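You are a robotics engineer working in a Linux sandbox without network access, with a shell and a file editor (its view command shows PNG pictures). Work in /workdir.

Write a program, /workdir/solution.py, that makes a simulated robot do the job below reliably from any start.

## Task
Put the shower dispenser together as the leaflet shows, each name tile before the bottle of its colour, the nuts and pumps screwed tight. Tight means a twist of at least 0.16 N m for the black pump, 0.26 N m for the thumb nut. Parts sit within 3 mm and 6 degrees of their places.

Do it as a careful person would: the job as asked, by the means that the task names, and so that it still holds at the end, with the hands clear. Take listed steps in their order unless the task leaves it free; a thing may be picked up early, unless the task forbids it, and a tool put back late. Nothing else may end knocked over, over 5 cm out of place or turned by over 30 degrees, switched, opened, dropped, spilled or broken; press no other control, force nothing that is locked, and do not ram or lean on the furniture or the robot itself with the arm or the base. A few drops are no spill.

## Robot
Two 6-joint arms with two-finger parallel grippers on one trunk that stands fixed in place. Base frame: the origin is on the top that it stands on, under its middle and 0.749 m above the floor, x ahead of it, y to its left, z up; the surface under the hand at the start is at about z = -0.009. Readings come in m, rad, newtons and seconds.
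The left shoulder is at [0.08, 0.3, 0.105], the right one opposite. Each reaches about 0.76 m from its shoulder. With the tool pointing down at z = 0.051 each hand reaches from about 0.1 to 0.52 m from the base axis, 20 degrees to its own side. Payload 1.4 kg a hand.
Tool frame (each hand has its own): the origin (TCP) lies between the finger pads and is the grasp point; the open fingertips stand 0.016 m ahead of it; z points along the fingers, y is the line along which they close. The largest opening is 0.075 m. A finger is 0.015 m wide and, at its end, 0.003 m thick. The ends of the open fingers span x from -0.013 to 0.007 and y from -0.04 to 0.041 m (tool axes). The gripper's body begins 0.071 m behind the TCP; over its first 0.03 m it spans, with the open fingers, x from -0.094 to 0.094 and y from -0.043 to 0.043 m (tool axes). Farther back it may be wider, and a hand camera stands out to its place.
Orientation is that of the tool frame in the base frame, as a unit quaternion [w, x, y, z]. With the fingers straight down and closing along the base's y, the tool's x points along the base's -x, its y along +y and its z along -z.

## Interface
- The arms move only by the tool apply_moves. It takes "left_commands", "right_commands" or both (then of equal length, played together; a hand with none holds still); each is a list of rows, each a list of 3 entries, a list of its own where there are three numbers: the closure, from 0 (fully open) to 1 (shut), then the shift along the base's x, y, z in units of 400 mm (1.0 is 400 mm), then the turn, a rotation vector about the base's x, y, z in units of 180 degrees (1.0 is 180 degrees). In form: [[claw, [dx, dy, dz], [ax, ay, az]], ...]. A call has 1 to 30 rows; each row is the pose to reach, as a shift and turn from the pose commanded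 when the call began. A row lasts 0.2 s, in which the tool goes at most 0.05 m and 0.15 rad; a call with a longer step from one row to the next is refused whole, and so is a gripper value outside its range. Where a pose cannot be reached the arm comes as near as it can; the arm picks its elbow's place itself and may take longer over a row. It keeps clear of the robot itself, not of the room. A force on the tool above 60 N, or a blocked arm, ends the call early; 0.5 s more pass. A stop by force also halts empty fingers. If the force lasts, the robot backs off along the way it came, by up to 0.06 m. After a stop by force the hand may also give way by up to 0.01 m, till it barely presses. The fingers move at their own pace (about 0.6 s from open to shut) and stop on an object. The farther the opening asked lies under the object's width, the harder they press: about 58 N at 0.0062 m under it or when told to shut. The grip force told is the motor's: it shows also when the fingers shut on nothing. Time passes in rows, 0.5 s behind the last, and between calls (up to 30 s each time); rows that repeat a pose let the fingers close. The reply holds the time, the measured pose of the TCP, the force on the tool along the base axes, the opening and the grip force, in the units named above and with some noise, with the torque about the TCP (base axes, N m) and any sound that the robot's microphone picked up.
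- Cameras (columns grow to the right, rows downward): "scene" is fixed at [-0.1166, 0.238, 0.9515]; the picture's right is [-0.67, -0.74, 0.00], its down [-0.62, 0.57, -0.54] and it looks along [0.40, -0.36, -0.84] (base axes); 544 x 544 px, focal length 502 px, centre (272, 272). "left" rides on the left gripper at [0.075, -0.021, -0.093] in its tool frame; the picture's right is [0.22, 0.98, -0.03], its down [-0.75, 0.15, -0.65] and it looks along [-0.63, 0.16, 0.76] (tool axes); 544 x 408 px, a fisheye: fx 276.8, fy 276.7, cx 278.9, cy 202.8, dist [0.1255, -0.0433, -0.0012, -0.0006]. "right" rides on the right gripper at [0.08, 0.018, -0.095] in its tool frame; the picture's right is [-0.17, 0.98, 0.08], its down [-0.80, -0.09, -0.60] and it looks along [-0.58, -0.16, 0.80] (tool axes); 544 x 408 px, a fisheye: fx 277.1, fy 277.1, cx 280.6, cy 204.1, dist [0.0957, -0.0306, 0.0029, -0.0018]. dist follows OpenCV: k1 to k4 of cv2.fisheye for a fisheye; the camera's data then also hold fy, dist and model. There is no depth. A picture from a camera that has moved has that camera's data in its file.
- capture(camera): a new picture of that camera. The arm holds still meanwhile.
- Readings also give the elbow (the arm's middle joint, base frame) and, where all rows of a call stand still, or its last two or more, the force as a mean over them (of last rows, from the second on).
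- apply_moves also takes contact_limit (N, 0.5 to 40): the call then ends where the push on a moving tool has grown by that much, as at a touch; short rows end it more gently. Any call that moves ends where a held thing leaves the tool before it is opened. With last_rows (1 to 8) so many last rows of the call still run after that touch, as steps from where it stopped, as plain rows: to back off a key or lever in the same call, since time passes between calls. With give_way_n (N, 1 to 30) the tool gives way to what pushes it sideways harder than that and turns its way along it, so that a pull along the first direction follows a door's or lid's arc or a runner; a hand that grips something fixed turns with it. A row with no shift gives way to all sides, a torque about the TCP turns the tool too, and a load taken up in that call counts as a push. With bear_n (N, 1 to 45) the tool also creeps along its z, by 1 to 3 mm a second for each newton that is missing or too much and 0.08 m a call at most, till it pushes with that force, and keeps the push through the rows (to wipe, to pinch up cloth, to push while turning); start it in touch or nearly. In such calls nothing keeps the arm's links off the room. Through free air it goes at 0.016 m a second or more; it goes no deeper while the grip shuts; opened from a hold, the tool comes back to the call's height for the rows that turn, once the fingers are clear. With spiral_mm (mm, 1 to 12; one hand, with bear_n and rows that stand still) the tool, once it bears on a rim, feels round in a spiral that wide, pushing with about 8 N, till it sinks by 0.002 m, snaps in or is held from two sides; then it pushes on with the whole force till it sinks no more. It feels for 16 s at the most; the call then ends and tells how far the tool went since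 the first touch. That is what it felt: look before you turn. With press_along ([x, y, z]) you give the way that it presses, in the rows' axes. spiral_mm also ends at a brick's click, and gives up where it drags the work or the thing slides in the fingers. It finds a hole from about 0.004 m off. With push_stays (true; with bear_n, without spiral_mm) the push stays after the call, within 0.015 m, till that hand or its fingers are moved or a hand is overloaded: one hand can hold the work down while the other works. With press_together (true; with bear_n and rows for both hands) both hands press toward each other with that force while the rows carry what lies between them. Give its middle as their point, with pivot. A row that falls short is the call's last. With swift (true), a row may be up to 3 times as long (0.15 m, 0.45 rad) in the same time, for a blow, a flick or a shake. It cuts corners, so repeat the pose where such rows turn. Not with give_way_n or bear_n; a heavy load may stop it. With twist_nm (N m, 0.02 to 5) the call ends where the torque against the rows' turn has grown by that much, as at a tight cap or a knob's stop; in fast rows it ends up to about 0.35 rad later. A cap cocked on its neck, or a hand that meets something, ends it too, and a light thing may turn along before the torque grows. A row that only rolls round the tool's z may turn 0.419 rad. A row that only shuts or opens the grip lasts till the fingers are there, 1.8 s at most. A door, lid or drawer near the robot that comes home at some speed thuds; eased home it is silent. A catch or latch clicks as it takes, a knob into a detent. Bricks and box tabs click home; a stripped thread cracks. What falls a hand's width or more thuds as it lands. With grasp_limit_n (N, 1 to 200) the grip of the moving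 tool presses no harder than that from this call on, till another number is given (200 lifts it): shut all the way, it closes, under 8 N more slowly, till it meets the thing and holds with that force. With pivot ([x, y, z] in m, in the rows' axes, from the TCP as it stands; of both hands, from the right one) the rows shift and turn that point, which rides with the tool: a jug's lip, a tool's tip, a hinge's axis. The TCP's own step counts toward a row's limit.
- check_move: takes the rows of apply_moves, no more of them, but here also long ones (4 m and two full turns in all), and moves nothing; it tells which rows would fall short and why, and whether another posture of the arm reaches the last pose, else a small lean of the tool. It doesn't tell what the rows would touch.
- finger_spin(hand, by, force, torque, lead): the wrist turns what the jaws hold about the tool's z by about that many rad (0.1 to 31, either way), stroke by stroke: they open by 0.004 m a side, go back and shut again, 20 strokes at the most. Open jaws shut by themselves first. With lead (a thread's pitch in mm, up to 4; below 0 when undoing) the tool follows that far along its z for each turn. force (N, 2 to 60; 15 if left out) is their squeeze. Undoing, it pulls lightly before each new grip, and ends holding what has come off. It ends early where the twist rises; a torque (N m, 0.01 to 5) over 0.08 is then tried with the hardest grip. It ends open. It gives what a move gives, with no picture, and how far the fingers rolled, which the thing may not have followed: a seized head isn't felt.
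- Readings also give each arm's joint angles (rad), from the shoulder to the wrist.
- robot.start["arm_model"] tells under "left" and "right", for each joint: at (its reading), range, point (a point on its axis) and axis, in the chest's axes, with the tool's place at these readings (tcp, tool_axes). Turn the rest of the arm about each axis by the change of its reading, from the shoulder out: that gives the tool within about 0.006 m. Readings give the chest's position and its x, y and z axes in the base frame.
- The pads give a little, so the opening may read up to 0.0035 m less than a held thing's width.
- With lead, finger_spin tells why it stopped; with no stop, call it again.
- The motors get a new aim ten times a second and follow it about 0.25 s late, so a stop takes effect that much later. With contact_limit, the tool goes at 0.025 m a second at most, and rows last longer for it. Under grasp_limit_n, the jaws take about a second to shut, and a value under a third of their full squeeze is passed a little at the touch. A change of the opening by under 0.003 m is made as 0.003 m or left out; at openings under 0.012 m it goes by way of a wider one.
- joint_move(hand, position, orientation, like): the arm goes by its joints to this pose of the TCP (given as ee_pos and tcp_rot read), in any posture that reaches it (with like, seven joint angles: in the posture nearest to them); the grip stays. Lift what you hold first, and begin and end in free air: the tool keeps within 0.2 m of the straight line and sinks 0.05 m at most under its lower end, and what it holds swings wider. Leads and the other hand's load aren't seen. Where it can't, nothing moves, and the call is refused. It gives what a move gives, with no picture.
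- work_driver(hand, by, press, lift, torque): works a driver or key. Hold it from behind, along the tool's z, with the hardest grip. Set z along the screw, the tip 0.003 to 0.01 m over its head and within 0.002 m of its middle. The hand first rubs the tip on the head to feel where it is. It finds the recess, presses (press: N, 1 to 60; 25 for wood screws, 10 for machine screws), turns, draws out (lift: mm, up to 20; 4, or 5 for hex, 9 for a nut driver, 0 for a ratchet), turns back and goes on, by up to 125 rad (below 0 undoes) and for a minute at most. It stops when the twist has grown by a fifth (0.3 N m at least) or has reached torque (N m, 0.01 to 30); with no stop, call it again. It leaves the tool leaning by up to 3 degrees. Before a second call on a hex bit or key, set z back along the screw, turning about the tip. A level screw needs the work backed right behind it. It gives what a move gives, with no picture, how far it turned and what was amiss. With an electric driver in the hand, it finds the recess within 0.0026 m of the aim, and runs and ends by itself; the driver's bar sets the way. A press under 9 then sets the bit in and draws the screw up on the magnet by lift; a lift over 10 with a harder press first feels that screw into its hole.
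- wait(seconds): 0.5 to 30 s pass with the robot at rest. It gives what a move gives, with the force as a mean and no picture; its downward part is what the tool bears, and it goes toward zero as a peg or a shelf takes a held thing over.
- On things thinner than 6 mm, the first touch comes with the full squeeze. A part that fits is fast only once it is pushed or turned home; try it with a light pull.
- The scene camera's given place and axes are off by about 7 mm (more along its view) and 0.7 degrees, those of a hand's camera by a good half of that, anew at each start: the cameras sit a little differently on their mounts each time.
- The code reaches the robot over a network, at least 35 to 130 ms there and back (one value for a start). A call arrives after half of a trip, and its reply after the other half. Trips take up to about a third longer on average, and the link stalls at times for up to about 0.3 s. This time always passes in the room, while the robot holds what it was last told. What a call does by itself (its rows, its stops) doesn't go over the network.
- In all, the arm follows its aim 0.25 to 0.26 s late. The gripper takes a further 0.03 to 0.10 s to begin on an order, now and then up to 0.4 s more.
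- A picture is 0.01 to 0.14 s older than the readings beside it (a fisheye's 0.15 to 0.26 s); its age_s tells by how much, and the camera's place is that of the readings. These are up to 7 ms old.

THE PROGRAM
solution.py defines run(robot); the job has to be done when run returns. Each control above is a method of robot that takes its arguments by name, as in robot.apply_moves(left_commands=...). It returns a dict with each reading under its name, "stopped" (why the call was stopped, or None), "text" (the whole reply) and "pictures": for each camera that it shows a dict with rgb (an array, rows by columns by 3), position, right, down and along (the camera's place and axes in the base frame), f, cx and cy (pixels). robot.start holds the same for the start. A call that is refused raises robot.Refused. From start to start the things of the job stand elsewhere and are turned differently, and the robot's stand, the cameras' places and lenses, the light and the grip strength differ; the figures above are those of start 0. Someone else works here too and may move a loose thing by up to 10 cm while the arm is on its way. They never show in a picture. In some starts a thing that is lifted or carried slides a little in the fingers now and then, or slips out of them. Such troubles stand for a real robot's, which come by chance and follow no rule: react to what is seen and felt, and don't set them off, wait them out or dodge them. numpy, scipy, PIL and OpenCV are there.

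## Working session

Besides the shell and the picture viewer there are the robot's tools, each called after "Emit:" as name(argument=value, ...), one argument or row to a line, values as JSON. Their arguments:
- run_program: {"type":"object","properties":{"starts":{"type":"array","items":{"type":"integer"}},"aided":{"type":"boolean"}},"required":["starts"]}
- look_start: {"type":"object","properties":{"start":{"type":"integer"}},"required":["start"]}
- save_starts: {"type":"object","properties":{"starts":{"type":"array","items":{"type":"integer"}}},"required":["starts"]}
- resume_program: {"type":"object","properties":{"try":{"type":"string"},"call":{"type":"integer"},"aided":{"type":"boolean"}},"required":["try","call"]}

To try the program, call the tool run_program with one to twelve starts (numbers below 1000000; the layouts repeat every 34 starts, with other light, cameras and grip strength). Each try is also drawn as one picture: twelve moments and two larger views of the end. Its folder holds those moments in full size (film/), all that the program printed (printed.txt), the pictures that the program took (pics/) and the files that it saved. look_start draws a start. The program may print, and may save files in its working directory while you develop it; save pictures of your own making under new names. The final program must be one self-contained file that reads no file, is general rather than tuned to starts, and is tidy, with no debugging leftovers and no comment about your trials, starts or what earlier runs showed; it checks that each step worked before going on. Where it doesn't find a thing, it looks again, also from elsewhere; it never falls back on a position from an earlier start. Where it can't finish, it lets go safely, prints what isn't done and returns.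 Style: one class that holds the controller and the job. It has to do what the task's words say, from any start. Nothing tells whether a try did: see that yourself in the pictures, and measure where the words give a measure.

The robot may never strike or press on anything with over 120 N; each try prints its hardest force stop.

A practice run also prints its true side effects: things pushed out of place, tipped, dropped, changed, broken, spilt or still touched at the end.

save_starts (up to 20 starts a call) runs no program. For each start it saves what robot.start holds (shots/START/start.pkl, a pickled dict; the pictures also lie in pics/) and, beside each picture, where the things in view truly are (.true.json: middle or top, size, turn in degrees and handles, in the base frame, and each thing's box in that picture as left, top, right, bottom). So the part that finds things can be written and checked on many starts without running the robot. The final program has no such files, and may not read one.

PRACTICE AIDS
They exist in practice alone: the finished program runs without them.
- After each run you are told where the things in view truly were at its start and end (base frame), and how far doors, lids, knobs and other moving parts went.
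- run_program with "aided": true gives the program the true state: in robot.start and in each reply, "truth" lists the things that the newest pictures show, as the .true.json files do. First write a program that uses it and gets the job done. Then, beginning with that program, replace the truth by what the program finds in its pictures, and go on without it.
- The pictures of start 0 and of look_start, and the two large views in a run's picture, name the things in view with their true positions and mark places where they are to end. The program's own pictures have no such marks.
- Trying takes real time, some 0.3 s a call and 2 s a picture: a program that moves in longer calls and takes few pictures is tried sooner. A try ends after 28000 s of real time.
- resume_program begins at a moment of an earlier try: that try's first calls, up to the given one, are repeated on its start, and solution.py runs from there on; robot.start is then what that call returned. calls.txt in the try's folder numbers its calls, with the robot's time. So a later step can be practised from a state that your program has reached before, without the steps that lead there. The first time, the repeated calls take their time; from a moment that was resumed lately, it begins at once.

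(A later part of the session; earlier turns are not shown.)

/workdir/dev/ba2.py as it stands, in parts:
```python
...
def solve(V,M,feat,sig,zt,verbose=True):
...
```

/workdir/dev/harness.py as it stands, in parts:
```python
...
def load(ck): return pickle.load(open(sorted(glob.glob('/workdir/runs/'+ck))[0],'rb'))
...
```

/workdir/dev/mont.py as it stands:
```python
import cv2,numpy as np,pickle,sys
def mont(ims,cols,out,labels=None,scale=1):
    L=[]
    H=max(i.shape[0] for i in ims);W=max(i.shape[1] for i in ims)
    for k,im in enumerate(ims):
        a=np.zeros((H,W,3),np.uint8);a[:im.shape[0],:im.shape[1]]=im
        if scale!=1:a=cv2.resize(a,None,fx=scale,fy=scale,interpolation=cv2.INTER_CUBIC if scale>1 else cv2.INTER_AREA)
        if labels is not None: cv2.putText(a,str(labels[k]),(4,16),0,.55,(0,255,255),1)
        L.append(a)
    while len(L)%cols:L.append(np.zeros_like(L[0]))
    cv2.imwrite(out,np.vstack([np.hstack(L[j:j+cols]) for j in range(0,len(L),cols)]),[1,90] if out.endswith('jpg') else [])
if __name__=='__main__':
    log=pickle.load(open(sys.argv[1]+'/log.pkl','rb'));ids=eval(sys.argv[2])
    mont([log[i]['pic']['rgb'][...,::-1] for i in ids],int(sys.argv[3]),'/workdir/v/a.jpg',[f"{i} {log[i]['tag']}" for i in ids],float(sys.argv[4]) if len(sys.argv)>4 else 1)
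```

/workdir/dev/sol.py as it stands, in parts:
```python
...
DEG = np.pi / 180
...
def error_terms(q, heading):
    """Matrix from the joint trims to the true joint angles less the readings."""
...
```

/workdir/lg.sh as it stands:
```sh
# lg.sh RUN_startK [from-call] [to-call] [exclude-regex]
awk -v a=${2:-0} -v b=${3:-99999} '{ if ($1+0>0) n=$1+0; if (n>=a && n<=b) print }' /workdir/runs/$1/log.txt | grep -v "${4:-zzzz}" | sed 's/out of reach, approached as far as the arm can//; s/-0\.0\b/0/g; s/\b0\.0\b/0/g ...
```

```bash
cd /workdir && for k in 0 16 3 4; do echo "=== $k"; grep -E "STOCK|TAKE|PECK|RETRY|SEATED|TIGHT|MISHAP|SEARCH|MOVED|END|GIVEUP" runs/034_start$k/log.txt | cut -c1-170; done
```

```text
=== 0
113 t270 STOCK s=1.076 cpu 46 [2 1 0] stand: 2 pump holder: 4 tile holder: 2 bar: 2 bottle: 2 2 2 tile: 2 2 2 pump: 3 4 5 nut: 3 3
131 t312 TAKE bottle right cost 1.3 lean -10 w51 [ 0.111 -0.019  0.001] 
149 t347 PECK bottle mouth 21.5 1 True
157 t361 SEATED cream bottle (1 -0) foot 8 yaw 1 tilt 0 want foot 9
157 t361 TAKE bottle right cost 1.6 lean -10 w51 [ 0.445 -0.17   0.004] 
173 t386 PECK bottle mouth 21.5 1 True
180 t399 SEATED teal bottle (-0 -1) foot 8 yaw 0 tilt 0 want foot 9
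180 t399 TAKE bottle left cost 2.3 lean -30 w51 [0.407 0.202 0.001] 
230 t478 PECK bottle mouth 21.5 3 True
231 t480 RETRY bottle
258 t516 PECK bottle mouth 21.5 1 True
266 t536 SEATED orange bottle (-1 -0) foot 8 yaw 90 tilt 0 want foot 9
272 t548 TAKE bar right cost 6.2 lean -0 w41 [ 0.187 -0.172  0.016] 
315 t620 PECK bar mouth 28.0 4 True
328 t636 PECK bar mouth 17.2 1 True
335 t650 SEATED locking bar (1 -1) foot 123 yaw 0 tilt 0 want foot 123
347 t674 TAKE nut right cost 1.9 lean -20 w28 [ 0.089 -0.494  0.   ] 
378 t724 PECK nut mouth 3.7 1 True
386 t741 SEATED thumb nut (-0 -0) foot 136 yaw -17 tilt 0 want foot 136
403 t781 TAKE nut right cost 6.0 lean -40 w28 [ 0.181 -0.578  0.   ] 
436 t832 PECK nut mouth 3.7 1 True
444 t848 SEATED thumb nut (-1 1) foot 136 yaw -20 tilt 0 want foot 136
481 t934 TAKE pump right cost 1.5 lean -60 w33 [ 0.092 -0.554  0.02 ] 
510 t989 PECK pump mouth 102.3 1 True
527 t1020 PECK pump mouth 10.8 1 True
535 t1039 SEATED black pump (-5 7) foot 50 yaw 213 tilt 0 want foot 48
639 t1279 SEATED black pump (5 7) foot 43 yaw 144 tilt 0 want foot 43
639 t1279 TIGHT pump 2.19
639 t1279 TAKE pump right cost 2.5 lean -70 w33 [ 0.185 -0.609  0.015] 
659 t1319 PECK pump mouth 102.3 1 True
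677 t1351 PECK pump mouth 10.8 1 True
686 t1373 SEATED black pump (-6 6) foot 50 yaw 233 tilt 0 want foot 48
799 t1617 SEATED black pump (3 8) foot 43 yaw 166 tilt 0 want foot 43
799 t1617 TIGHT pump 2.18
799 t1617 TAKE pump right cost 5.9 lean -100 w33 [ 0.479 -0.377  0.021] spot [ 0.162 -0.476]
815 t1647 MISHAP pump something keeps the fingers from the pump @ advance take
829 t1678 TAKE pump right cost 8.2 lean -100 w33 [ 0.479 -0.378  0.018] spot [ 0.432 -0.012]
857 t1734 TAKE pump right cost 3.6 lean -80 w33 [ 0.423 -0.012  0.013] 
896 t1793 PECK pump mouth 102.3 1 True
1021 t1968 PECK pump mouth 10.8 8 False
1021 t1968 RETRY pump
1036 t1986 PECK pump mouth 102.3 1 True
1142 t2134 PECK pump mouth 10.8 8 False
1142 t2134 RETRY pump
1155 t2150 PECK pump mouth 102.3 1 True
1192 t2209 MISHAP pump the seat is out of reach with this grip @ advance fit insert peck hover
1214 t2272 TAKE pump right cost 4.2 lean -80 w33 [ 0.423 -0.017  0.014] 
1243 t2321 PECK pump mouth 102.3 1 True
1266 t2360 PECK pump mouth 10.8 1 True
1274 t2384 SEATED black pump (-4 7) foot 50 yaw 207 tilt 0 want foot 48
1383 t2617 SEATED black pump (5 7) foot 43 yaw 138 tilt 0 want foot 43
1383 t2617 TIGHT pump 2.18
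1403 t2667 TAKE tile right cost 2.9 lean -35 w50 [ 0.266  0.168 -0.002] 
1493 t2798 PECK tile mouth 12.9 6 True
1501 t2814 SEATED orange tile (0 -0) foot 17 yaw 0 tilt 0 want foot 17
1501 t2814 TAKE tile right cost 11.4 lean -15 w6 [0.262 0.087 0.006] 
1530 t2859 PECK tile mouth 12.9 1 True
1540 t2888 SEATED cream tile (0 0) foot 17 yaw 0 tilt 0 want foot 17
1540 t2888 TAKE tile right cost 11.4 lean -0 w6 [0.259 0.005 0.005] 
1571 t2946 PECK tile mouth 12.9 1 True
1581 t2970 SEATED teal tile (-0 0) foot 17 yaw 0 tilt 0 want foot 17
1582 t2975 END cpu 152 {}
=== 16
109 t272 STOCK s=0.940 cpu 49 [2 1 0] stand: 2 pump holder: 2 tile holder: 1 bar: 1 bottle: 2 1 2 tile: 1 1 3 pump: 2 2 3 nut: 2 1
127 t318 TAKE bottle left cost 1.1 lean -20 w45 [0.374 0.4   0.001] 
154 t362 PECK bottle mouth 18.8 1 True
162 t376 SEATED teal bottle (0 1) foot 7 yaw 1 tilt 0 want foot 8
162 t376 TAKE bottle left cost 1.4 lean -10 w45 [ 0.358  0.56  -0.001] 
188 t420 PECK bottle mouth 18.8 1 True
196 t434 SEATED orange bottle (-0 -1) foot 7 yaw 91 tilt 0 want foot 8
196 t434 TAKE bottle left cost 1.7 lean -0 w45 [0.301 0.502 0.   ] 
215 t467 PECK bottle mouth 18.8 1 True
222 t477 SEATED cream bottle (-1 -0) foot 7 yaw 1 tilt 0 want foot 8
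228 t494 TAKE bar left cost 40.1 lean 20 w36 [0.164 0.258 0.013] 
254 t550 PECK bar mouth 24.4 1 True
293 t604 PECK bar mouth 15.0 3 True
301 t617 SEATED locking bar (1 0) foot 107 yaw 0 tilt 0 want foot 107
313 t640 TAKE nut left cost 2.3 lean -20 w24 [ 0.15  -0.171 -0.   ] 
343 t685 PECK nut mouth 3.2 1 True
350 t700 SEATED thumb nut (0 -0) foot 119 yaw 142 tilt 0 want foot 119
369 t744 TAKE nut left cost 3.3 lean -40 w24 [ 0.049  0.073 -0.001] 
406 t801 PECK nut mouth 3.2 1 True
414 t818 SEATED thumb nut (-1 1) foot 119 yaw 240 tilt 0 want foot 119
454 t914 TAKE pump left cost 1.8 lean 60 w29 [ 0.245 -0.052  0.014] 
476 t961 PECK pump mouth 89.3 1 True
494 t993 PECK pump mouth 9.4 1 True
502 t1011 SEATED black pump (-7 2) foot 44 yaw -102 tilt 0 want foot 42
600 t1240 SEATED black pump (-7 2) foot 38 yaw -98 tilt 0 want foot 38
600 t1240 TIGHT pump 1.99
600 t1240 TAKE pump right cost 7.1 lean -88 w29 [ 0.383 -0.211  0.017] 
625 t1286 PECK pump mouth 89.3 1 True
642 t1316 PECK pump mouth 9.4 1 True
649 t1333 SEATED black pump (-7 2) foot 44 yaw -105 tilt 0 want foot 42
777 t1592 MISHAP pump something keeps the fingers from the pump @ advance screw stroke take
820 t1666 SEATED black pump (-6 1) foot 38 yaw -100 tilt 0 want foot 38
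820 t1666 TIGHT pump 1.99
820 t1666 TAKE pump left cost 15.3 lean -130 w4 [0.364 0.034 0.018] spot [ 0.273 -0.225]
841 t1716 SEARCH pump 3 missing 1 -> 0
847 t1737 TAKE pump right cost 4.5 lean -88 w29 [ 0.264 -0.229  0.016] 
925 t1858 PECK pump mouth 89.3 8 False
925 t1858 RETRY pump
984 t1937 PECK pump mouth 89.3 8 False
984 t1937 RETRY pump
1042 t2014 PECK pump mouth 89.3 8 False
1042 t2014 RETRY pump
1043 t2015 MISHAP pump the pump does not go in @ advance fit
1064 t2064 TAKE pump left cost 2.9 lean 60 w29 [ 0.114 -0.04   0.016] 
1101 t2126 PECK pump mouth 89.3 1 True
1226 t2306 PECK pump mouth 9.4 8 False
1226 t2306 RETRY pump
1242 t2323 PECK pump mouth 89.3 1 True
1272 t2371 PECK pump mouth 9.4 3 True
1281 t2398 SEATED black pump (-8 -4) foot 44 yaw -64 tilt 0 want foot 42
1333 t2496 MISHAP pump the pump is not in the fingers as it should be @ advance screw stroke take check_grip
1335 t2499 GIVEUP pump
1353 t2540 TAKE tile left cost 2.6 lean 35 w43 [0.157 0.52  0.006] 
1376 t2590 PECK tile mouth 11.3 1 True
1382 t2600 SEATED cream tile (-1 0) foot 15 yaw 0 tilt 0 want foot 15
1382 t2600 TAKE tile left cost 2.7 lean -45 w43 [0.146 0.591 0.005] 
1407 t2651 PECK tile mouth 11.3 1 True
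1415 t2669 SEATED orange tile (-1 -0) foot 15 yaw 0 tilt 0 want foot 15
1415 t2669 TAKE tile left cost 2.7 lean 25 w43 [0.168 0.45  0.005] 
1425 t2697 MISHAP tile stopped in row 16 (left hand): the held thing left the tool; the commanded pose is now the measured one @ advance fit travel follow send
1505 t2845 SEARCH tile 33 missing 1 -> 0
1535 t2926 SEARCH tile 46 missing 1 -> 0
1541 t2941 TAKE tile left cost 3.5 lean 25 w43 [0.171 0.45  0.007] 
1547 t2951 MISHAP tile the tile is not in the fingers as it should be @ advance take check_grip
1564 t2990 TAKE tile left cost 4.0 lean -45 w43 [0.171 0.452 0.008] 
1567 t2996 MISHAP tile the tile is not where it was @ advance take
1567 t2996 GIVEUP tile
1568 t3000 END cpu 174 {'pump': np.int64(1), 'tile': 1}
=== 3
121 t304 STOCK s=1.046 cpu 51 [2 1 0] stand: 5 pump holder: 5 tile holder: 2 bar: 4 bottle: 3 6 3 tile: 3 3 3 pump: 6 6 5 nut: 4 5
140 t358 TAKE bottle right cost 1.2 lean -20 w50 [ 0.446 -0.117  0.001] 
156 t387 PECK bottle mouth 20.9 1 True
164 t401 SEATED teal bottle (1 1) foot 8 yaw -90 tilt 0 want foot 8
164 t401 TAKE bottle left cost 1.3 lean -20 w50 [0.252 0.369 0.001] 
189 t446 PECK bottle mouth 20.9 1 True
197 t462 SEATED orange bottle (0 -1) foot 8 yaw 91 tilt 0 want foot 8
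197 t462 TAKE bottle left cost 2.8 lean 30 w50 [0.437 0.287 0.001] 
322 t668 PECK bottle mouth 20.9 8 False
322 t668 RETRY bottle
450 t846 PECK bottle mouth 20.9 8 False
450 t846 RETRY bottle
578 t1022 PECK bottle mouth 20.9 8 False
578 t1022 RETRY bottle
579 t1024 MISHAP bottle the bottle does not go in @ advance fit
604 t1103 SEARCH bottle 3 missing 1 -> 1
679 t1242 SEARCH bottle 39 missing 1 -> 0
686 t1263 TAKE bottle left cost inf lean -0 w50 [0.427 0.327 0.025] 
686 t1263 MISHAP bottle the bottle is out of reach @ advance take
700 t1294 TAKE bottle left cost inf lean -0 w50 [0.428 0.325 0.026] 
700 t1294 MISHAP bottle the bottle is out of reach @ advance take
700 t1294 GIVEUP bottle
702 t1304 END cpu 81 {'bottle': 1, 'bar': 1, 'nut': 2, 'pump': 3, 'tile': 3}
=== 4
114 t267 STOCK s=0.998 cpu 47 [2 1 0] stand: 7 pump holder: 5 tile holder: 8 bar: 6 bottle: 9 8 7 tile: 7 8 9 pump: 5 4 7 nut: 4 7
133 t318 TAKE bottle left cost 1.2 lean -20 w47 [0.137 0.55  0.001] 
148 t345 PECK bottle mouth 20.0 1 True
156 t361 SEATED teal bottle (1 -0) foot 8 yaw 180 tilt 0 want foot 8
156 t361 TAKE bottle left cost 1.5 lean -20 w47 [ 0.48   0.577 -0.001] 
186 t412 PECK bottle mouth 20.0 1 True
194 t426 SEATED orange bottle (-1 -1) foot 8 yaw 91 tilt 0 want foot 8
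194 t426 TAKE bottle left cost 8.2 lean 30 w47 [0.124 0.38  0.   ] spot [0.219 0.478]
200 t440 MISHAP bottle the left arm falls short @ advance take glide follow send
217 t483 TAKE bottle left cost 8.0 lean 30 w47 [0.125 0.383 0.   ] spot [ 0.158 -0.05 ]
231 t504 MISHAP bottle the left arm falls short @ advance take glide follow send
246 t535 TAKE bottle left cost 10.4 lean 30 w47 [0.125 0.383 0.   ] spot [ 0.181 -0.011]
251 t546 MISHAP bottle the left arm falls short @ advance take glide follow send
251 t546 GIVEUP bottle
253 t554 END cpu 62 {'bottle': 1, 'bar': 1, 'nut': 2, 'pump': 3, 'tile': 3}
```

```bash
cd /workdir && ./lg.sh 034_start3 197 330 "^.*stand1" | head -90
```

```text
197 t462 stand2 0.82 n640 [-0.4 0.1 -0.6 | 0 0 0.1] z 0.2
197 t462 SEATED orange bottle (0 -1) foot 8 yaw 91 tilt 0 want foot 8
197 t462 TAKE bottle left cost 2.8 lean 30 w50 [0.437 0.287 0.001] 
201 t477 refit1 bottle 0.70 [-0.5 -0.1 0.4 | 0 0 -0.5] true off 4 tilt 0/0
201 t477 settle 0 [0.2 -0.1 0.5 | 0.4 -0.2 0.1] -> [0.2 -0.1 0.5 | 0.4 -0.2 0.1]
203 t481 settle 1 [-0.7 1.7 1.3 | 0.2 -0.2 0.1] -> [0 -0.2 -0.4 | -0.5 0.1 0.2]
204 t483 width 49.7 of 49.7
208 t500 held 0.79 [1.1 -2.6 -1.7 | 0.6 0 1.3]
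208 t500 OVER kin 44.2 [-1.7 4.3 45.3 | 1.1 0 -0.4] cream bottle (0 2) foot 50 yaw 91 tilt 1
217 t513 settle 9 [3.8 3.1 17.6 | 0.9 -0.8 -0.4] -> [0.9 1.5 2.2 | 1.3 0.6 0.4]
218 t513 held 0.76 [0.3 -0.5 -0.3 | -0.1 0 0.4]
218 t513 OVER kin 29.9 [-1.3 0.9 29.3 | -0.3 0.7 -0.1] cream bottle (2 0) foot 34 yaw 92 tilt 0
227 t526 settle 9 [0.6 2.0 4.4 | 1.2 0.5 -0.1] -> [1.2 0.3 4.1 | 0.5 0.4 0.6]
230 t530 held 0.77 [0 -0.3 -0.1 | 0 0 0.3]
230 t530 OVER kin 23.5 [3.1 5.6 24.0 | 0.8 -0.1 0.4] cream bottle (5 4) foot 28 yaw 92 tilt 1
240 t546 settle 9 [5.7 -2.2 -0.8 | 0.6 -0.8 0.5] -> [1.5 0.7 1.6 | 0.7 0 0.4]
243 t550 held 0.78 [0 0 0 | -0.1 0 0.2]
243 t550 OVER kin 23.5 [-2.8 11.0 23.3 | 2.4 0.8 0.6] cream bottle (1 7) foot 27 yaw 93 tilt 3
253 t565 settle 9 [12.8 4.9 -1.2 | 1.6 -2.3 0.7] -> [-0.7 -0.7 2.5 | -0.1 -0.7 0.5]
256 t569 held 0.79 [0.1 -0.1 0 | 0.1 0 -0.1]
256 t569 OVER kin 23.4 [3.9 1.9 23.9 | 1.5 -1.1 0.7] cream bottle (5 -1) foot 28 yaw 93 tilt 3
266 t584 settle 9 [1.2 -2.4 0 | -0.6 -1.6 0.8] -> [1.0 -0.3 -0.1 | 0.3 -1.5 0.1]
269 t588 held 0.80 [0 -0.1 -0.1 | 0 0 0.1]
269 t588 OVER kin 24.8 [5.9 8.5 24.7 | 3.3 -1.2 0.4] cream bottle (7 4) foot 27 yaw 93 tilt 4
279 t604 settle 9 [9.4 -6.5 -0.1 | -0.5 -3.2 0.4] -> [1.5 0.8 2.9 | 0.1 -1.5 0.4]
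282 t608 held 0.79 [0 -0.1 -0.1 | -0.1 0 0.1]
282 t608 OVER kin 23.7 [0.8 5.3 24.3 | 2.7 -1.1 0.4] cream bottle (2 1) foot 27 yaw 93 tilt 4
292 t623 settle 9 [6.5 2.2 0.5 | -0.5 -2.7 0.4] -> [2.1 0.2 4.1 | -0.9 -1.6 -0.8]
295 t627 held 0.79 [0.1 0 -0.1 | 0.1 0 -0.1]
295 t627 OVER kin 24.2 [4.9 3.9 24.3 | 2.3 -1.6 -0.6] cream bottle (5 -0) foot 27 yaw 92 tilt 4
305 t642 settle 9 [2.3 -5.1 0.2 | -1.0 -2.4 -0.6] -> [1.9 1.3 0.1 | 0 -2.4 -0.1]
308 t646 held 0.80 [0 -0.2 -0.1 | 0 0 0.1]
308 t646 OVER kin 24.7 [2.4 9.2 24.8 | 3.8 -1.4 0.1] cream bottle (3 4) foot 27 yaw 93 tilt 5
318 t662 settle 9 [11.8 -2.6 0.5 | -0.8 -3.8 0.1] -> [1.4 0.9 1.0 | -0.7 -1.3 -0.3]
321 t666 held 0.79 [0 -0.1 0 | 0 0 0]
321 t666 OVER kin 24.1 [2.0 3.7 24.2 | 2.6 -1.9 -0.1] cream bottle (2 0) foot 27 yaw 92 tilt 4
322 t668 PECK bottle mouth 20.9 8 False
322 t668 RETRY bottle
327 t676 held 0.75 [-1.4 3.4 2.6 | -0.4 0.4 -1.7]
327 t676 OVER kin 35.6 [7.4 5.6 32.6 | 3.3 -3.3 1.3] cream bottle (4 1) foot 38 yaw 92 tilt 4
```

```bash
cd /workdir && cat src/00_geometry.py src/10_arm.py src/30_vision.py
```

```text
"""Assemble the shower dispenser with two soft arms and their hand cameras.

The arms first look over the table and calibrate their joints and cameras on its
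pattern. Parts are found and followed by fitting their outlines to the pictures.
Each part is then taken, carried and fitted in the order of the leaflet: bottles,
locking bar, thumb nuts, pumps, name tiles.

Poses are 4 x 4 matrices in the base frame, with z counted from the table's top;
units are m, rad, N and s.
"""
import contextlib
import functools
import itertools
import math
from types import SimpleNamespace as Record

import cv2
import numpy as np
from scipy.sparse.csgraph import dijkstra
from scipy.spatial.transform import Rotation

X, Y, Z = np.eye(3)
DEG = np.pi / 180


# ---------------------------------------------------------------- geometry

def length(v):
    return np.sqrt(np.sum(np.square(v), axis=-1))


def unit(v):
    return v / (length(v)[..., None] + 1e-12)


def dot(a, b):
    return np.sum(a * b, axis=-1)


def shift(x=0.0, y=0.0, z=0.0):
    """Translation; the arguments may be arrays."""
    offset = np.stack(np.broadcast_arrays(x, y, z), -1)
    pose = np.tile(np.eye(4), offset.shape[:-1] + (1, 1))
    pose[..., :3, 3] = offset
    return pose


def turn(axis, angle):
    """Rotation about the axis "x", "y" or "z"; the angle may be an array."""
    i, j = {"x": (1, 2), "y": (2, 0), "z": (0, 1)}[axis]
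    pose = np.tile(np.eye(4), np.shape(angle) + (1, 1))
    pose[..., i, i] = pose[..., j, j] = np.cos(angle)
    pose[..., j, i] = np.sin(angle)
    pose[..., i, j] = -np.sin(angle)
    return pose


def invert(pose):
    return np.linalg.inv(pose)


def apply(pose, points):
    """Points (n x 3) carried by one pose or by a stack of poses."""
    return points @ pose[..., :3, :3].swapaxes(-1, -2) + pose[..., None, :3, 3]


def nudge(pose, step):
    """The pose shifted by step[:3] and turned about its origin by step[3:]."""
    result = pose.copy()
    result[:3, 3] += step[:3]
    result[:3, :3] = Rotation.from_rotvec(step[3:]).as_matrix() @ pose[:3, :3]
    return result


def gap(start, end):
    """The step for nudge that leads from one pose to another."""
    spin = Rotation.from_matrix(end[:3, :3] @ start[:3, :3].T).as_rotvec()
    return np.r_[end[:3, 3] - start[:3, 3], spin]


def between(start, end, step):
    """Poses on the straight way from start (left out) to end, step (m) or 5 * step (rad) apart at most."""
    whole = gap(start, end)
    count = int(max(length(whole[:3]), length(whole[3:]) / 5) / step) + 1
    return np.array([nudge(start, whole * (n + 1) / count) for n in range(count)])


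def yaw_of(pose):
    return np.arctan2(pose[1, 0], pose[0, 0])


def upright(pose):
    return shift(*pose[:3, 3]) @ turn("z", yaw_of(pose))


def grid(*axes):
    """Every combination of the given values, one flat array for each axis."""
    return [a.ravel() for a in np.meshgrid(*axes, indexing="ij")]


def shortest_way(roads, is_open):
    """The nodes on the shortest way from node 0 to node 1 by open roads, given their lengths; None if none is found."""
    is_open = functools.cache(lambda a, b, test=is_open: test([a, b]))
    for _ in range(150):
        onward = dijkstra(roads, indices=1, return_predecessors=True)[1]
        way = [0, onward[0]]
        while way[-1] > 1:
            way.append(onward[way[-1]])
        if way[-1] != 1:
            break
        blocked = [(a, b) for a, b in zip(way, way[1:]) if not is_open(a, b)]
        if not blocked:
            return way
        for a, b in blocked:
            roads[a, b] = roads[b, a] = 0
    return None
# ---------------------------------------------------------------- the arms
# Joint angles q: swing, shoulder, elbow, wrist pitch, wrist yaw, roll.
# side is 1 for the left arm and -1 for the right one.

UPPER_ARM, FOREARM, WRIST, ELBOW_BEND = 0.264, 0.2522, 0.074, 0.2402
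TCP_FROM_WRIST = np.array([0.044, 0.0, 0.1663])
JOINT_LOW = np.array([-2.58, -1.53, 0.3, -1.535, -1.5, -2.055])
JOINT_HIGH = np.array([2.58, 2.05, 3.05, 1.535, 1.5, 2.055])
# The widest opening of the fingers, and by how much they open wider than what they take.
FULL_OPENING, SPARE = 0.075, 0.012
# How far a joint's command must lead it, backward and forward, to overcome its friction, and how it then jerks.
DEAD_BAND = np.array([(0.8, 1.35, 1.4, 1.35, 1.1, 0.95), (0.65, 0.9, 0.9, 1.35, 1.1, 0.95)]) * DEG
JERK = np.array([0.06, 0.15, 0.14, 0.09, 0.06, 0.05]) * DEG
STIFFNESS = np.array([80, 80, 80, 40, 10, 10])
JOINT_SETS = np.array(list(itertools.product((0, 1), repeat=6))[1:])
# Expected value and spread of what is calibrated: six joint offsets, four flexes under weight and
# three plays; the camera's shift and turn on its mount; the shift and turn of the arm's base.
JOINT_TRIMS, CAMERA_TRIMS, BASE_TRIMS = np.s_[:13], np.s_[13:19], np.s_[19:]
TRIM_MEAN = np.r_[np.zeros(6), np.array([0.035, 0.03, 0.19, 0.18, 0.09, 0.05, 0.18]) * DEG,
                  np.zeros(6), 0, 0, 0.005, 0, -DEG, 0]
TRIM_SPREAD = np.r_[np.array([0.4, 0.5, 1, 1.7, 1.5, 2.5, 0.015, 0.02, 0.05, 0.07, 0.04, 0.06, 0.1]) * DEG,
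                    0.005, 0.003, 0.005, np.full(3, 0.25 * DEG), 0.01, 0.004, 0.006, np.array([0.2, 0.4, 0.1]) * DEG]


def linkage(base, q):
    """A point on each joint's axis, these axes, and the tool's pose."""
    swing, shoulder, elbow, pitch, yaw, roll = np.moveaxis(np.asarray(q, float), -1, 0)
    plane = base @ turn("z", swing)
    out, across, up, origin = np.moveaxis(plane[..., :3, :], -1, 0)
    points = [origin, origin + 0.02 * out]
    for size, angle in ((UPPER_ARM, shoulder), (FOREARM, shoulder + elbow - ELBOW_BEND),
                        (WRIST, shoulder + elbow + pitch)):
        points.append(points[-1] + size * (np.sin(angle)[..., None] * out + np.cos(angle)[..., None] * up))
    wrist = plane @ turn("y", shoulder + elbow + pitch)
    tool = wrist @ turn("x", yaw) @ turn("z", roll)
    tool[..., :3, 3] = points[-1] + tool[..., :3, :3] @ TCP_FROM_WRIST
    axes = [up, across, across, across, wrist[..., :3, 0], tool[..., :3, 2]]
    return np.stack(points + points[-1:], -2), np.stack(axes, -2), tool


def tool_pose(base, q):
    return linkage(base, q)[2]


def joint_angles(base, tool):
    """Inverse kinematics, elbow up; NaN where the pose is too far away."""
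    tool = invert(base) @ tool
    wrist = tool[..., :3, 3] - tool[..., :3, :3] @ TCP_FROM_WRIST
    swing = np.arctan2(wrist[..., 1], wrist[..., 0])
    local = turn("z", -swing) @ tool
    slope = np.arctan2(local[..., 0, 2], local[..., 2, 2]) % (2 * np.pi)
    out = length(wrist[..., :2]) - 0.02 - WRIST * np.sin(slope)
    up = wrist[..., 2] - WRIST * np.cos(slope)
    cosine = (out ** 2 + up ** 2 - UPPER_ARM ** 2 - FOREARM ** 2) / (2 * UPPER_ARM * FOREARM)
    bend = np.arccos(np.where(np.abs(cosine) <= 1, cosine, np.nan))
    shoulder = np.arctan2(out, up) - np.arctan2(FOREARM * np.sin(bend), UPPER_ARM + FOREARM * cosine)
    return np.stack([swing, shoulder, bend + ELBOW_BEND, slope - shoulder - bend - ELBOW_BEND,
                     -np.arcsin(np.clip(local[..., 1, 2], -1, 1)),
                     np.arctan2(local[..., 1, 0], local[..., 1, 1])], -1)


def jacobian(base, q, point):
    """Shift (rows 0-2) and turn (rows 3-5) of a point of the hand for each joint."""
    points, axes, _ = linkage(base, q)
    return np.r_[np.cross(axes, point - points).T, axes.T]


def error_terms(q, heading):
    """Matrix from the joint trims to the true joint angles less the readings."""
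    points, axes, tool = linkage(shift(), q)
    masses = np.array([1.47, 0.98, 0.47, 0.4, 0.7])
    centres = np.array([points[1:3].mean(0), points[2:4].mean(0), points[4], points[4] + 0.036 * tool[:3, 2],
                        points[4] + tool[:3, :3] @ [0.005, 0, 0.07]])
    levers = dot(np.cross(axes, Z), centres[:, None] - points)
    load = 9.81 * masses @ np.tril(levers, 1)
    play = np.diag([-heading, 0, 0, np.tanh(load[3] / 0.1), np.tanh(load[4] / 0.1), 0])
    return np.c_[np.eye(6), np.diag(load)[:, 1:5], play[:, [0, 3, 4]]]


def lead_for(arm, ways):
    """What to add to the command of joints that are to move in these ways (from -1 to 1)."""
    return ways * np.where(ways > 0, arm.dead_band[1], arm.dead_band[0])


def finger_balls(opening):
    """Balls (x, y, z, radius) that fill the two fingers, in the tool frame."""
    rows = ((0.014, 0.002, (-0.008, -0.002, 0.004)), (0.007, 0.0025, (-0.013, -0.005, 0.003)),
            (-0.002, 0.0035, (-0.02, -0.009, 0.002)), (-0.012, 0.0045, (-0.028, -0.014, 0.001)),
            (-0.024, 0.007, (-0.037, -0.019, -0.001)), (-0.038, 0.01, (-0.048, -0.026, -0.003)),
            (-0.056, 0.014, (-0.07, -0.05, -0.028, -0.006)), (-0.068, 0.009, (-0.092,)))
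    return np.array([(x, sign * (opening / 2 + radius), z, radius)
                     for sign in (1, -1) for z, radius, places in rows for x in places])


def hand_balls(side, opening):
    """Balls that fill the fingers, the gripper's body and its camera."""
    plate = [(x, y, -0.084, 0.014) for x in (-0.083, -0.058, -0.033, -0.008) for y in (-0.03, 0, 0.03)]
    motor = [(-0.044, 0, z, 0.033) for z in (-0.11, -0.14, -0.175)]
    stalk = [(x, -0.2 * x * side, -0.122, 0.012) for x in (0, 0.025, 0.05)]
    return np.r_[finger_balls(opening), plate, motor, stalk, [(0.087, -0.017 * side, -0.108, 0.024)]]


def carry(poses, balls):
    """The balls, once for each pose."""
    return np.dstack([apply(poses, balls[:, :3]), np.tile(balls[:, 3], (len(poses), 1))])


def link_balls(points, axes):
    """Balls that fill the arm from the shoulder to the wrist, in the base frame."""
    shoulder, elbow, knuckle, wrist = (points[..., i, :] for i in range(1, 5))
    crown = elbow + 0.06 * unit(np.cross(knuckle - elbow, axes[..., 1, :]))
    centres = ([shoulder + k * (elbow - shoulder) for k in (0, 0.27, 0.52, 0.76, 1)]
               + [crown + k * (knuckle - crown) for k in (0.15, 0.36, 0.57, 0.78, 1)]
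               + [wrist + 0.07 * unit(np.cross(wrist - knuckle, axes[..., 1, :]))])
    centres = np.stack(centres, -2)
    radii = np.array([0.045, 0.042, 0.042, 0.042, 0.055, 0.055, 0.04, 0.04, 0.04, 0.045, 0.042])
    return np.concatenate([centres, np.broadcast_to(radii[:, None], centres.shape[:-1] + (1,))], -1)


def subdivide(path, step):
    """The joint path, less its start, in steps of at most step (m) and 3 * step (rad) of the tool."""
    steps = []
    for start, end in zip(path, path[1:]):
        poses = tool_pose(shift(), np.linspace(start, end, 9))
        change = np.diff(poses, axis=0)
        fastest = max(length(change[:, :3, 3]).max(), length(length(change[:, :3, :3])).max() / 18 ** 0.5)
        steps.extend(np.linspace(start, end, int(8.2 * fastest / step) + 2)[1:])
    return np.array(steps)
# ---------------------------------------------------------------- pictures

def make_view(picture):
    """A picture with its lens and its camera's pose as the robot reads it."""
    pose = shift(*picture["position"])
    left, _, right = np.linalg.svd(np.c_[picture["right"], picture["down"], picture["along"]])
    pose[:3, :3] = left @ right
    return Record(rgb=cv2.GaussianBlur(np.asarray(picture["rgb"], np.uint8), (0, 0), 0.6), pose=pose,
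                  focal=np.array([picture["f"], picture["fy"]]),
                  centre=np.array([picture["cx"], picture["cy"]]), bend=np.r_[picture["dist"][::-1], 1])


def project(view, points):
    local = (points - view.pose[:3, 3]) @ view.pose[:3, :3]
    aside = length(local[..., :2]) + 1e-12
    angle = np.arctan2(aside, local[..., 2])
    radius = angle * np.polyval(view.bend, np.minimum(angle ** 2, 2))
    return local[..., :2] * (radius / aside)[..., None] * view.focal + view.centre


def sample(image, pixels, mode=cv2.INTER_LINEAR):
    """The image at an array of pixel positions; zero outside it."""
    if not pixels.size:
        return np.zeros(pixels.shape[:-1] + image.shape[2:], image.dtype)
    values = cv2.remap(image, pixels.astype(np.float32).reshape(len(pixels), -1, 2), None, mode)
    return values.reshape(pixels.shape[:-1] + image.shape[2:])


def free_mask(view):
    """Non-zero where the picture shows neither the hand nor its own border."""
    mask = np.zeros(view.rgb.shape[:2], np.uint8)
    mask[3:-3, 3:-3] = 1
    rows, columns = np.indices(mask.shape)
    mask[np.hypot(columns - view.centre[0], rows - view.centre[1]) > 1.1 * view.focal[0]] = 0
    tool, opening = view.pose @ invert(view.arm.camera), view.opening
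    sections = ((0.016, -0.006, 0.003), (-0.012, -0.03, 0.008), (-0.06, -0.075, 0.028), (-0.08, -0.075, 0.028))
    hulls = [[(x, sign * (opening / 2 + y), z) for z, back, thick in pair for x in (back, 0.0055) for y in (0, thick)]
             for sign in (1, -1) for pair in zip(sections, sections[1:])]
    hulls.append(list(itertools.product((-0.1, 0.005), (-0.06, 0, 0.06), (-0.06, -0.2))))
    for hull in hulls:
        outline = cv2.convexHull(project(view, apply(tool, np.array(hull))).round().astype(np.int32))
        cv2.fillConvexPoly(mask, outline, 0)
    return cv2.erode(mask, np.ones((5, 5), np.uint8))


def in_sight(view, points, blockers=()):
    """Which points the view shows, given things that may hide them."""
    seen, blockers = sample(view.free, project(view, points), cv2.INTER_NEAREST) > 0, [*blockers, *view.blockers]
    if seen.any() and blockers:
        eye, middle = view.pose[:3, 3], points[seen].mean(0)
        centres = np.array([centre_of(thing) for thing in blockers]) - eye
        along = np.clip(centres @ unit(middle - eye), 0, length(middle - eye))
        aside = length(centres - along[:, None] * unit(middle - eye)) - length(points[seen] - middle).max()
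        for thing, distance in zip(blockers, aside):
            if distance < thing.shape.radius:
                seen[seen] = ~hidden_by(thing.shape, thing.pose, eye, points[seen], 0.001)
    return seen


def outline(view, shape, pose, blockers=()):
    """The shape's visible edge points, their outward normals in the picture and their contrasts."""
    eye = (view.pose[:3, 3] - pose[:3, 3]) @ pose[:3, :3]
    points, tangent, face, beyond, rounding, contrast = np.split(shape.edges, [3, 6, 9, 12, 13], 1)
    toward = unit(eye - points)
    outward = np.cross(tangent, toward)
    crease = (dot(beyond, toward) > 0) & (dot(beyond, face) < 0.5)
    seen = (dot(face, toward) >= 0) & (length(outward) > 0.3) & ~(crease & (rounding[:, 0] > 0))
    seen &= ~(crease & ((dot(beyond, toward) > dot(face, toward)) | contrast.any(1)))
    outward = unit(outward)
    local = points + rounding * outward
    world = apply(pose, local)
    seen[seen] = in_sight(view, world[seen], blockers)
    seen[seen] = ~hidden_by(shape, pose, view.pose[:3, 3], world[seen], -0.0018)
    pixels = project(view, world[seen])
    along = unit(project(view, apply(pose, local[seen] + 1e-4 * tangent[seen])) - pixels)
    return Record(view=view, points=local[seen], pixels=pixels, along=along,
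                  normals=along[:, ::-1] * [-1, 1], contrast=contrast[seen], index=np.flatnonzero(seen))


def edge_strength(trace, offsets):
    """For each edge point, how much the picture looks like that edge at offsets along its normal."""
    steps = np.r_[offsets[0] - 1, offsets[0] - 0.5, offsets, offsets[-1] + 0.5, offsets[-1] + 1]
    pixels = trace.pixels[:, None] + steps[:, None] * trace.normals[:, None]
    lanes = np.array([sample(trace.view.rgb, pixels + k * trace.along[:, None]) for k in (-1.5, 0, 1.5)], np.float32)
    lanes /= lanes.mean((0, 2), keepdims=True) + 20
    profile = lanes.mean(0)
    across = profile[:, :-4] - profile[:, 4:]
    lengthwise = length(lanes[0] - lanes[2])[:, 2:-2] / 1.5
    strength = np.where(trace.contrast.any(1)[:, None], dot(across, trace.contrast[:, None]), length(across))
    free = sample(trace.view.free, pixels[:, 2:-2], cv2.INTER_NEAREST)
    return np.maximum(strength - lengthwise, 0) * free


def edge_candidates(trace, reach, keep=3):
    """Offsets (px) and weights of the best few edges near each edge point."""
    offsets = np.arange(-np.ceil(reach), np.ceil(reach) + 0.1, 0.5)
    strength = edge_strength(trace, offsets)
    before, at, after = strength[:, :-2], strength[:, 1:-1], strength[:, 2:]
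    peaks = np.where((at > before) & (at >= after) & (np.minimum(before, after) > 0), at, 0)
    places = offsets[1:-1] + 0.25 * (after - before) / np.maximum(2 * at - before - after, 1e-6) * (peaks > 0)
    best = np.argsort(-peaks, 1)[:, :keep]
    peaks = np.take_along_axis(peaks, best, 1)
    weights = peaks ** 2 / (peaks ** 2 + 0.06 ** 2) * np.sqrt(peaks / (peaks[:, :1] + 1e-9))
    return np.take_along_axis(places, best, 1), weights


def agreement(trace):
    """For each edge point, from 0 to 1, how well an edge in the picture bears it out."""
    places, weights = edge_candidates(trace, 3)
    return (weights * np.exp(-(places / 1.3) ** 2)).max(1)


def fit_outline(views, shape, pose, spread, reaches, blockers=(), growth=0.0):
    """Move the shape until its outline lies on edges of the pictures.

    spread (6 x n) spans the likely steps from the given pose, and growth is the likely
    change in size; reaches (m) says how far to look for edges in each round. Gives the
    pose, the factor in size, the number of edge points in sight, and the share found of
    all of them and of those whose contrast is known.
    """
    spread = np.block([[spread, np.zeros((6, 1))], [np.zeros(spread.shape[1]), growth]])
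    moved = np.zeros(spread.shape[1])
    start, pieces = pose, [(shape.solids, shape.edges)]
    for reach in reaches:
        traces = [t for t in (outline(v, shape, pose, blockers) for v in views) if len(t.points) > 3]
        if not traces:
            break
        for trace in traces:
            world = apply(pose, trace.points)
            span = max(2.0, reach * trace.view.focal[0] / length(world - trace.view.pose[:3, 3]).mean())
            trace.places, trace.weights = edge_candidates(trace, span)
            slope = dot(project(trace.view, world + 1e-4 * np.eye(3)[:, None]) - trace.pixels, trace.normals).T / 1e-4
            lever = world - pose[:3, 3]
            trace.slope = np.c_[slope, np.cross(lever, slope), dot(lever, slope)] @ spread
            trace.span = np.full((len(world), 1), span)
        slope, places, weights, span = (np.vstack([getattr(t, name) for t in traces])
                                        for name in ("slope", "places", "weights", "span"))
        step = np.zeros_like(moved)
        for share in (0.7, 0.5, 0.35, 0.25, 0.25):
            width = np.maximum(share * span, 0.7)
            pull = weights * np.exp(-0.5 * ((places - (slope @ step)[:, None]) / width) ** 2)
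            pull /= (pull.sum(1, keepdims=True) + 0.3) * width ** 2
            step = np.linalg.solve(slope.T @ (slope * pull.sum(1)[:, None]) + np.eye(len(step)),
                                   slope.T @ dot(pull, places) - moved)
        moved += step
        pose, shape = nudge(start, spread[:6] @ moved), make_shape(pieces, 1 + spread[6] @ moved)
    traces = [outline(view, shape, pose, blockers) for view in views]
    found, marked = np.hstack([(agreement(trace), trace.contrast.any(1)) for trace in traces] + [([], [])])
    return Record(pose=pose, factor=1 + spread[6] @ moved, count=len(found), share=found.sum() / (len(found) + 5),
                  marked_share=found @ marked / (marked.sum() + 5))
```

```bash
cd /workdir/dev && cat core.py | head -30; cat > t_pulse.py <<'E'
from harness import *
def pulses(run):
    f=open('/workdir/runs/%s/pulses.pkl'%run,'rb');P=[]
    while 1:
        try: P.append(pickle.load(f))
        except EOFError: return P
if __name__=='__main__':
    np.set_printoptions(precision=2,suppress=True,linewidth=200)
    for who,arm,kind,q0,push,aim,q1,sag,n in pulses(sys.argv[1]):
        if int(sys.argv[2])<=n<=int(sys.argv[3]): print(n,who[:3],'q',np.round(q0/DEG).astype(int),'want',(aim-q0)/DEG,'got',(q1-q0)/DEG,'push',(push-q0)/DEG)
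    print(sag/DEG)
E
python t_pulse.py 034_start3 207 245
```

```text
import os
os.environ.setdefault('OPENBLAS_NUM_THREADS','1')
import glob,pickle,sys,time,json
sys.path.insert(0,'/workdir/dev')
from sol import *
import sol
from mont import mont
cv2.setNumThreads(1)
np.set_printoptions(precision=3,suppress=True,linewidth=170)
def gam(im,g=.7): return (255*(im/255.)**g).astype(np.uint8)
def overlay(view,items,size=400,pad=12,blockers=(),box_=None):
    tr=[outline(view,s,p,blockers) for s,p in items]
    P=np.vstack([t.pixels for t in tr]+[np.zeros((0,2))])
    if box_ is not None: lo,hi=np.array(box_[0],float),np.array(box_[1],float)
    elif len(P)<2: lo,hi=np.zeros(2),np.array([544.,408])
    else: lo,hi=P.min(0)-pad,P.max(0)+pad
    k=size/max(hi-lo);c=(lo+hi)/2
    M=np.array([[k,0,size/2-k*c[0]],[0,k,size/2-k*c[1]]])
    im=gam(cv2.warpAffine(np.ascontiguousarray(view.rgb[...,::-1]),M,(size,size),flags=cv2.INTER_CUBIC))
    for t in tr:
        for p,a in zip(t.pixels,agreement(t)): cv2.circle(im,tuple(np.round((k*p+M[:,2])*4).astype(int)),5,(0,int(255*a),int(255*(1-a))),-1,cv2.LINE_AA,2)
    return im
KEY={'stand':'stand','pump holder':'pump holder','tile holder':'tile holder','bar':'locking','bottle':'bottle','tile':'name tile','pump':'black pump','nut':'nut'}
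def report(j,T,V=None):
    o=[]
    for k in STOCK:
        TT=[t for t in T if KEY[k] in t['name']];s=k+':'
        for th in j.all_of(k):
            if not TT: s+=' ?';continue
            t=min(TT,key=lambda t:length(centre_of(th)[:2]-t['centre'][:2]));s+=' %.0f'%(1e3*length(centre_of(th)[:2]-t['centre'][:2]))
209 set q [-69  32  71  66 -29 110] want [ 0.    2.    0.   -0.64  1.2  -1.23] got [ 0.    1.9  -0.   -0.41  0.11 -1.38] push [ 0.    3.42  0.   -2.12  2.44 -2.32]
210 set q [-69  34  71  66 -29 108] want [ 0.    0.    0.   -0.23  1.1   0.  ] got [ 0.04 -0.12  0.11  0.    0.06  0.  ] push [ 0.    0.    0.   -1.68  2.45  0.  ]
211 set q [-68  34  71  66 -29 108] want [ 0.    0.    0.   -0.33  1.13  0.  ] got [ 0.    0.    0.   -0.46  0.11  0.  ] push [ 0.    0.    0.   -1.86  2.57  0.  ]
212 set q [-68  34  71  65 -28 108] want [0.   0.   0.   0.   1.03 0.78] got [0.   0.   0.   0.   0.29 0.8 ] push [0.   0.   0.   0.   2.57 1.85]
213 set q [-68  34  71  65 -28 109] want [0.   0.   0.   0.   0.75 0.18] got [ 0.    0.12 -0.11  0.    0.23  0.  ] push [0.   0.   0.   0.   2.38 1.13]
214 set q [-68  34  71  65 -28 109] want [ 0.    0.    0.    0.22  0.54 -0.6 ] got [ 0.   -0.   -0.    0.68  0.   -0.63] push [ 0.    0.    0.    1.55  2.18 -1.6 ]
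215 set q [-68  34  71  66 -28 108] want [ 0.    0.    0.   -0.46  0.54  0.  ] got [ 0.    0.    0.   -0.63 -0.    0.  ] push [ 0.    0.    0.   -1.98  2.19  0.  ]
216 set q [-68  34  71  65 -28 108] want [0.   0.   0.   0.14 0.54 0.04] got [-0.04  0.    0.    0.    0.    0.  ] push [0.   0.   0.   1.35 2.19 1.01]
217 set q [-69  34  71  65 -28 108] want [0.   0.   0.   0.15 0.47 0.  ] got [ 0.   -0.12 -0.    0.4   0.11  0.11] push [0.   0.   0.   1.39 2.1  0.  ]
219 set q [-69  34  71  66 -28 109] want [ 0.    0.48  0.   -0.42  0.35 -0.57] got [-0.11  0.12  0.12 -1.14 -0.   -0.57] push [ 0.    1.84  0.   -1.89  1.96 -1.57]
220 set q [-69  34  71  64 -28 108] want [0.   0.36 0.   0.61 0.11 0.  ] got [ 0.   -0.   -0.12  0.97  0.    0.  ] push [0.   1.69 0.   1.89 1.67 0.  ]
221 set q [-69  34  71  65 -28 108] want [ 0.    0.42  0.   -0.24  0.11 -0.12] got [ 0.08  0.    0.   -0.68 -0.    0.  ] push [ 0.    1.77  0.   -1.58  1.67 -1.02]
222 set q [-69  34  71  65 -28 108] want [0.   0.39 0.   0.42 0.27 0.  ] got [ 0.   -0.   -0.    0.68  0.    0.  ] push [0.   1.72 0.   1.57 1.86 0.  ]
223 set q [-69  34  71  65 -28 108] want [ 0.    0.39  0.   -0.25  0.27 -0.04] got [ 0.04  0.    0.11 -0.23 -0.    0.  ] push [ 0.    1.72  0.   -1.49  1.86 -0.95]
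224 set q [-69  34  71  65 -28 108] want [ 0.    0.3   0.   -0.13  0.35  0.  ] got [ 0.    0.    0.   -0.06 -0.    0.  ] push [ 0.    1.62  0.   -1.35  1.96  0.  ]
225 set q [-69  34  71  65 -28 108] want [ 0.    0.29  0.    0.    0.36 -0.23] got [-0.04 -0.12  0.    0.   -0.   -0.4 ] push [ 0.    1.61  0.    0.    1.97 -1.19]
226 set q [-69  34  71  65 -28 108] want [0.   0.43 0.   0.   0.28 0.13] got [ 0.    0.    0.    0.   -0.    0.06] push [0.   1.77 0.   0.   1.88 1.13]
227 set q [-69  34  71  65 -28 108] want [0.   0.43 0.   0.   0.28 0.08] got [ 0.04  0.    0.    0.   -0.    0.11] push [0.   1.77 0.   0.   1.88 1.08]
228 dip q [-69  34  71  65 -28 108] want [0.   1.68 0.   0.   0.   0.  ] got [ 0.    0.4  -0.11  0.06 -0.23  0.  ] push [0.   2.75 0.   0.   0.   0.  ]
229 gli q [-69  34  71  65 -28 108] want [-0.02  0.1   2.11 -2.2  -0.   -0.03] got [ 0.   -0.11  1.43 -2.17 -0.69  0.  ] push [-0.09  0.69  2.87 -3.23 -0.02 -0.11]
231 dip q [-69  34  72  63 -29 108] want [ 0.   -0.12  0.    0.    0.    0.  ] got [ 0.    0.12 -0.11  0.11 -0.23  0.  ] push [ 0.   -0.67  0.    0.    0.    0.  ]
232 set q [-69  34  72  63 -29 108] want [ 0.   -0.55  0.    1.07  1.2   0.  ] got [ 0.   -0.23  0.11  1.37  0.34  0.  ] push [ 0.   -2.01  0.    2.24  2.92  0.  ]
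233 set q [-69  34  72  65 -29 108] want [ 0.   -0.39  0.   -0.41  0.86  0.  ] got [ 0.   -0.4   0.   -0.68  0.29  0.11] push [ 0.   -1.89  0.   -1.7   2.57  0.  ]
234 set q [-69  34  72  64 -28 108] want [ 0.    0.    0.    0.28  0.57 -0.09] got [ 0.   -0.   -0.11  0.4   0.   -0.11] push [ 0.    0.    0.    1.26  2.22 -0.98]
235 set q [-69  34  72  64 -28 108] want [ 0.    0.    0.    0.    0.58 -0.05] got [ 0.   -0.    0.11 -0.11  0.11  0.  ] push [ 0.    0.    0.    0.    2.23 -0.93]
236 set q [-69  34  72  64 -28 108] want [0.   0.   0.   0.   0.45 0.  ] got [ 0.    0.   -0.11  0.11  0.    0.  ] push [0.   0.   0.   0.   2.09 0.  ]
237 set q [-69  34  72  64 -28 108] want [ 0.    0.    0.    0.    0.46 -0.05] got [-0.04 -0.    0.11 -0.    0.    0.  ] push [ 0.    0.    0.    0.    2.09 -0.94]
238 set q [-69  34  72  64 -28 108] want [ 0.    0.    0.   -0.12  0.37  0.  ] got [ 0.04  0.    0.   -0.11 -0.    0.  ] push [ 0.    0.    0.   -1.29  1.99  0.  ]
239 set q [-69  34  72  64 -28 108] want [0.   0.   0.   0.   0.45 0.  ] got [ 0.   -0.06  0.    0.   -0.    0.  ] push [0.   0.   0.   0.   2.09 0.  ]
240 set q [-69  34  72  64 -28 108] want [0.   0.   0.   0.   0.46 0.  ] got [0. 0. 0. 0. 0. 0.] push [0.   0.   0.   0.   2.09 0.  ]
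241 dip q [-69  34  72  64 -28 108] want [0.   1.36 0.   0.   0.   0.  ] got [-0.04  0.58 -0.    0.11 -0.34  0.  ] push [0.   2.44 0.   0.   0.   0.  ]
242 gli q [-69  34  72  64 -29 108] want [-0.02  0.16  2.02 -2.17 -0.   -0.03] got [ 0.   -0.11  1.09 -1.71 -2.    0.  ] push [-0.09  0.9   2.79 -3.14 -0.02 -0.11]
244 dip q [-69  34  73  63 -31 108] want [ 0.   -0.21  0.    0.    0.    0.  ] got [ 0.04 -0.   -0.   -0.   -0.17  0.  ] push [ 0.   -1.08  0.    0.    0.    0.  ]
245 set q [-69  34  73  63 -31 108] want [-0.46 -0.91  0.    0.65  2.7  -0.39] got [-0.63 -1.21  0.    0.75  1.89 -0.57] push [-1.35 -2.51  0.    1.67  4.42 -1.36]
[ 0.    0.45  0.41  0.1  -1.39  0.01]
```

```bash
cd /workdir/dev && cat > t_pulse2.py <<'E'
from t_pulse import *
np.set_printoptions(precision=2,suppress=True,linewidth=200)
for k in (0,16,3,4):
    P=[p for p in pulses('034_start%d'%k) if p[0]=='settle']
    print('start',k,len(P))
    for j in range(6):
        R=[]
        for who,arm,kind,q0,push,aim,q1,sag,n in P:
            w=aim[j]-q0[j];g=q1[j]-q0[j]
            if abs(w)>1e-5 and g*np.sign(w)>.25*DEG: R.append((np.sign(w),sag[j]/DEG,(push[j]-q1[j]-sag[j])/DEG,kind=='bottle',kind=='bar',arm=='left',error_terms(q0,0)[j,5+j] if 0<j<5 else 0))
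        R=np.array(R,float)
        if len(R)<8: continue
        A=np.c_[R[:,0],np.ones(len(R)),-R[:,1]*R[:,3],-R[:,1]*R[:,4],R[:,6],R[:,0]*abs(R[:,6]),R[:,0]*abs(R[:,1])]
        x=np.linalg.solve(A.T@A+.01*np.eye(7),A.T@R[:,2]);print(' j',j,len(R),'band,bias,bottle,bar,gravity bias,gravity band,load band',x,'rms %.2f'%np.std(A@x-R[:,2]))
E
python t_pulse2.py
```

```text
start 0 479
 j 0 41 band,bias,bottle,bar,gravity bias,gravity band,load band [ 0.86 -0.16  0.   -0.01  0.    0.   -0.04] rms 0.34
 j 1 125 band,bias,bottle,bar,gravity bias,gravity band,load band [ 0.77 -0.63  1.    1.03  0.08  0.05  0.65] rms 0.59
 j 2 9 band,bias,bottle,bar,gravity bias,gravity band,load band [ 1.08 -0.06  0.    0.   -0.18 -0.01  6.87] rms 0.65
 j 3 112 band,bias,bottle,bar,gravity bias,gravity band,load band [ 1.18  0.14  2.8   1.03  0.5   0.25 -1.74] rms 0.80
 j 4 111 band,bias,bottle,bar,gravity bias,gravity band,load band [ 1.12 -0.01  0.12  1.39  0.6  -0.63  0.06] rms 0.48
 j 5 153 band,bias,bottle,bar,gravity bias,gravity band,load band [ 0.93  0.03 -0.44 -0.5   0.    0.   -1.68] rms 0.41
start 16 406
 j 0 44 band,bias,bottle,bar,gravity bias,gravity band,load band [ 0.7   0.13 -0.1   0.    0.    0.    0.03] rms 0.28
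 j 1 128 band,bias,bottle,bar,gravity bias,gravity band,load band [0.79 0.04 2.47 1.33 0.   0.06 1.44] rms 0.58
 j 3 111 band,bias,bottle,bar,gravity bias,gravity band,load band [1.27 0.06 0.48 1.71 0.08 0.07 3.76] rms 0.61
 j 4 107 band,bias,bottle,bar,gravity bias,gravity band,load band [ 1.03  0.04  0.17  0.82 -0.33  0.01  0.3 ] rms 0.37
 j 5 148 band,bias,bottle,bar,gravity bias,gravity band,load band [ 0.92  0.02 -0.29  0.32  0.    0.    0.37] rms 0.34
start 3 259
 j 1 28 band,bias,bottle,bar,gravity bias,gravity band,load band [-0.39  1.39 -0.14  0.   -0.18  0.22 -0.56] rms 0.17
 j 3 55 band,bias,bottle,bar,gravity bias,gravity band,load band [ 0.96 -0.51  2.44  0.    2.07  1.26 -2.12] rms 0.27
 j 4 24 band,bias,bottle,bar,gravity bias,gravity band,load band [ 0.89 -0.17  0.05  0.   -0.81  1.05  0.21] rms 0.19
 j 5 52 band,bias,bottle,bar,gravity bias,gravity band,load band [ 0.92  0.09 -0.    0.    0.    0.   -0.85] rms 0.12
start 4 27
 j 4 9 band,bias,bottle,bar,gravity bias,gravity band,load band [ 0.97 -0.07  0.16  0.   -0.47 -0.1  -0.18] rms 0.11
 j 5 9 band,bias,bottle,bar,gravity bias,gravity band,load band [ 0.98 -0.03  0.41  0.    0.    0.   -0.39] rms 0.27
```

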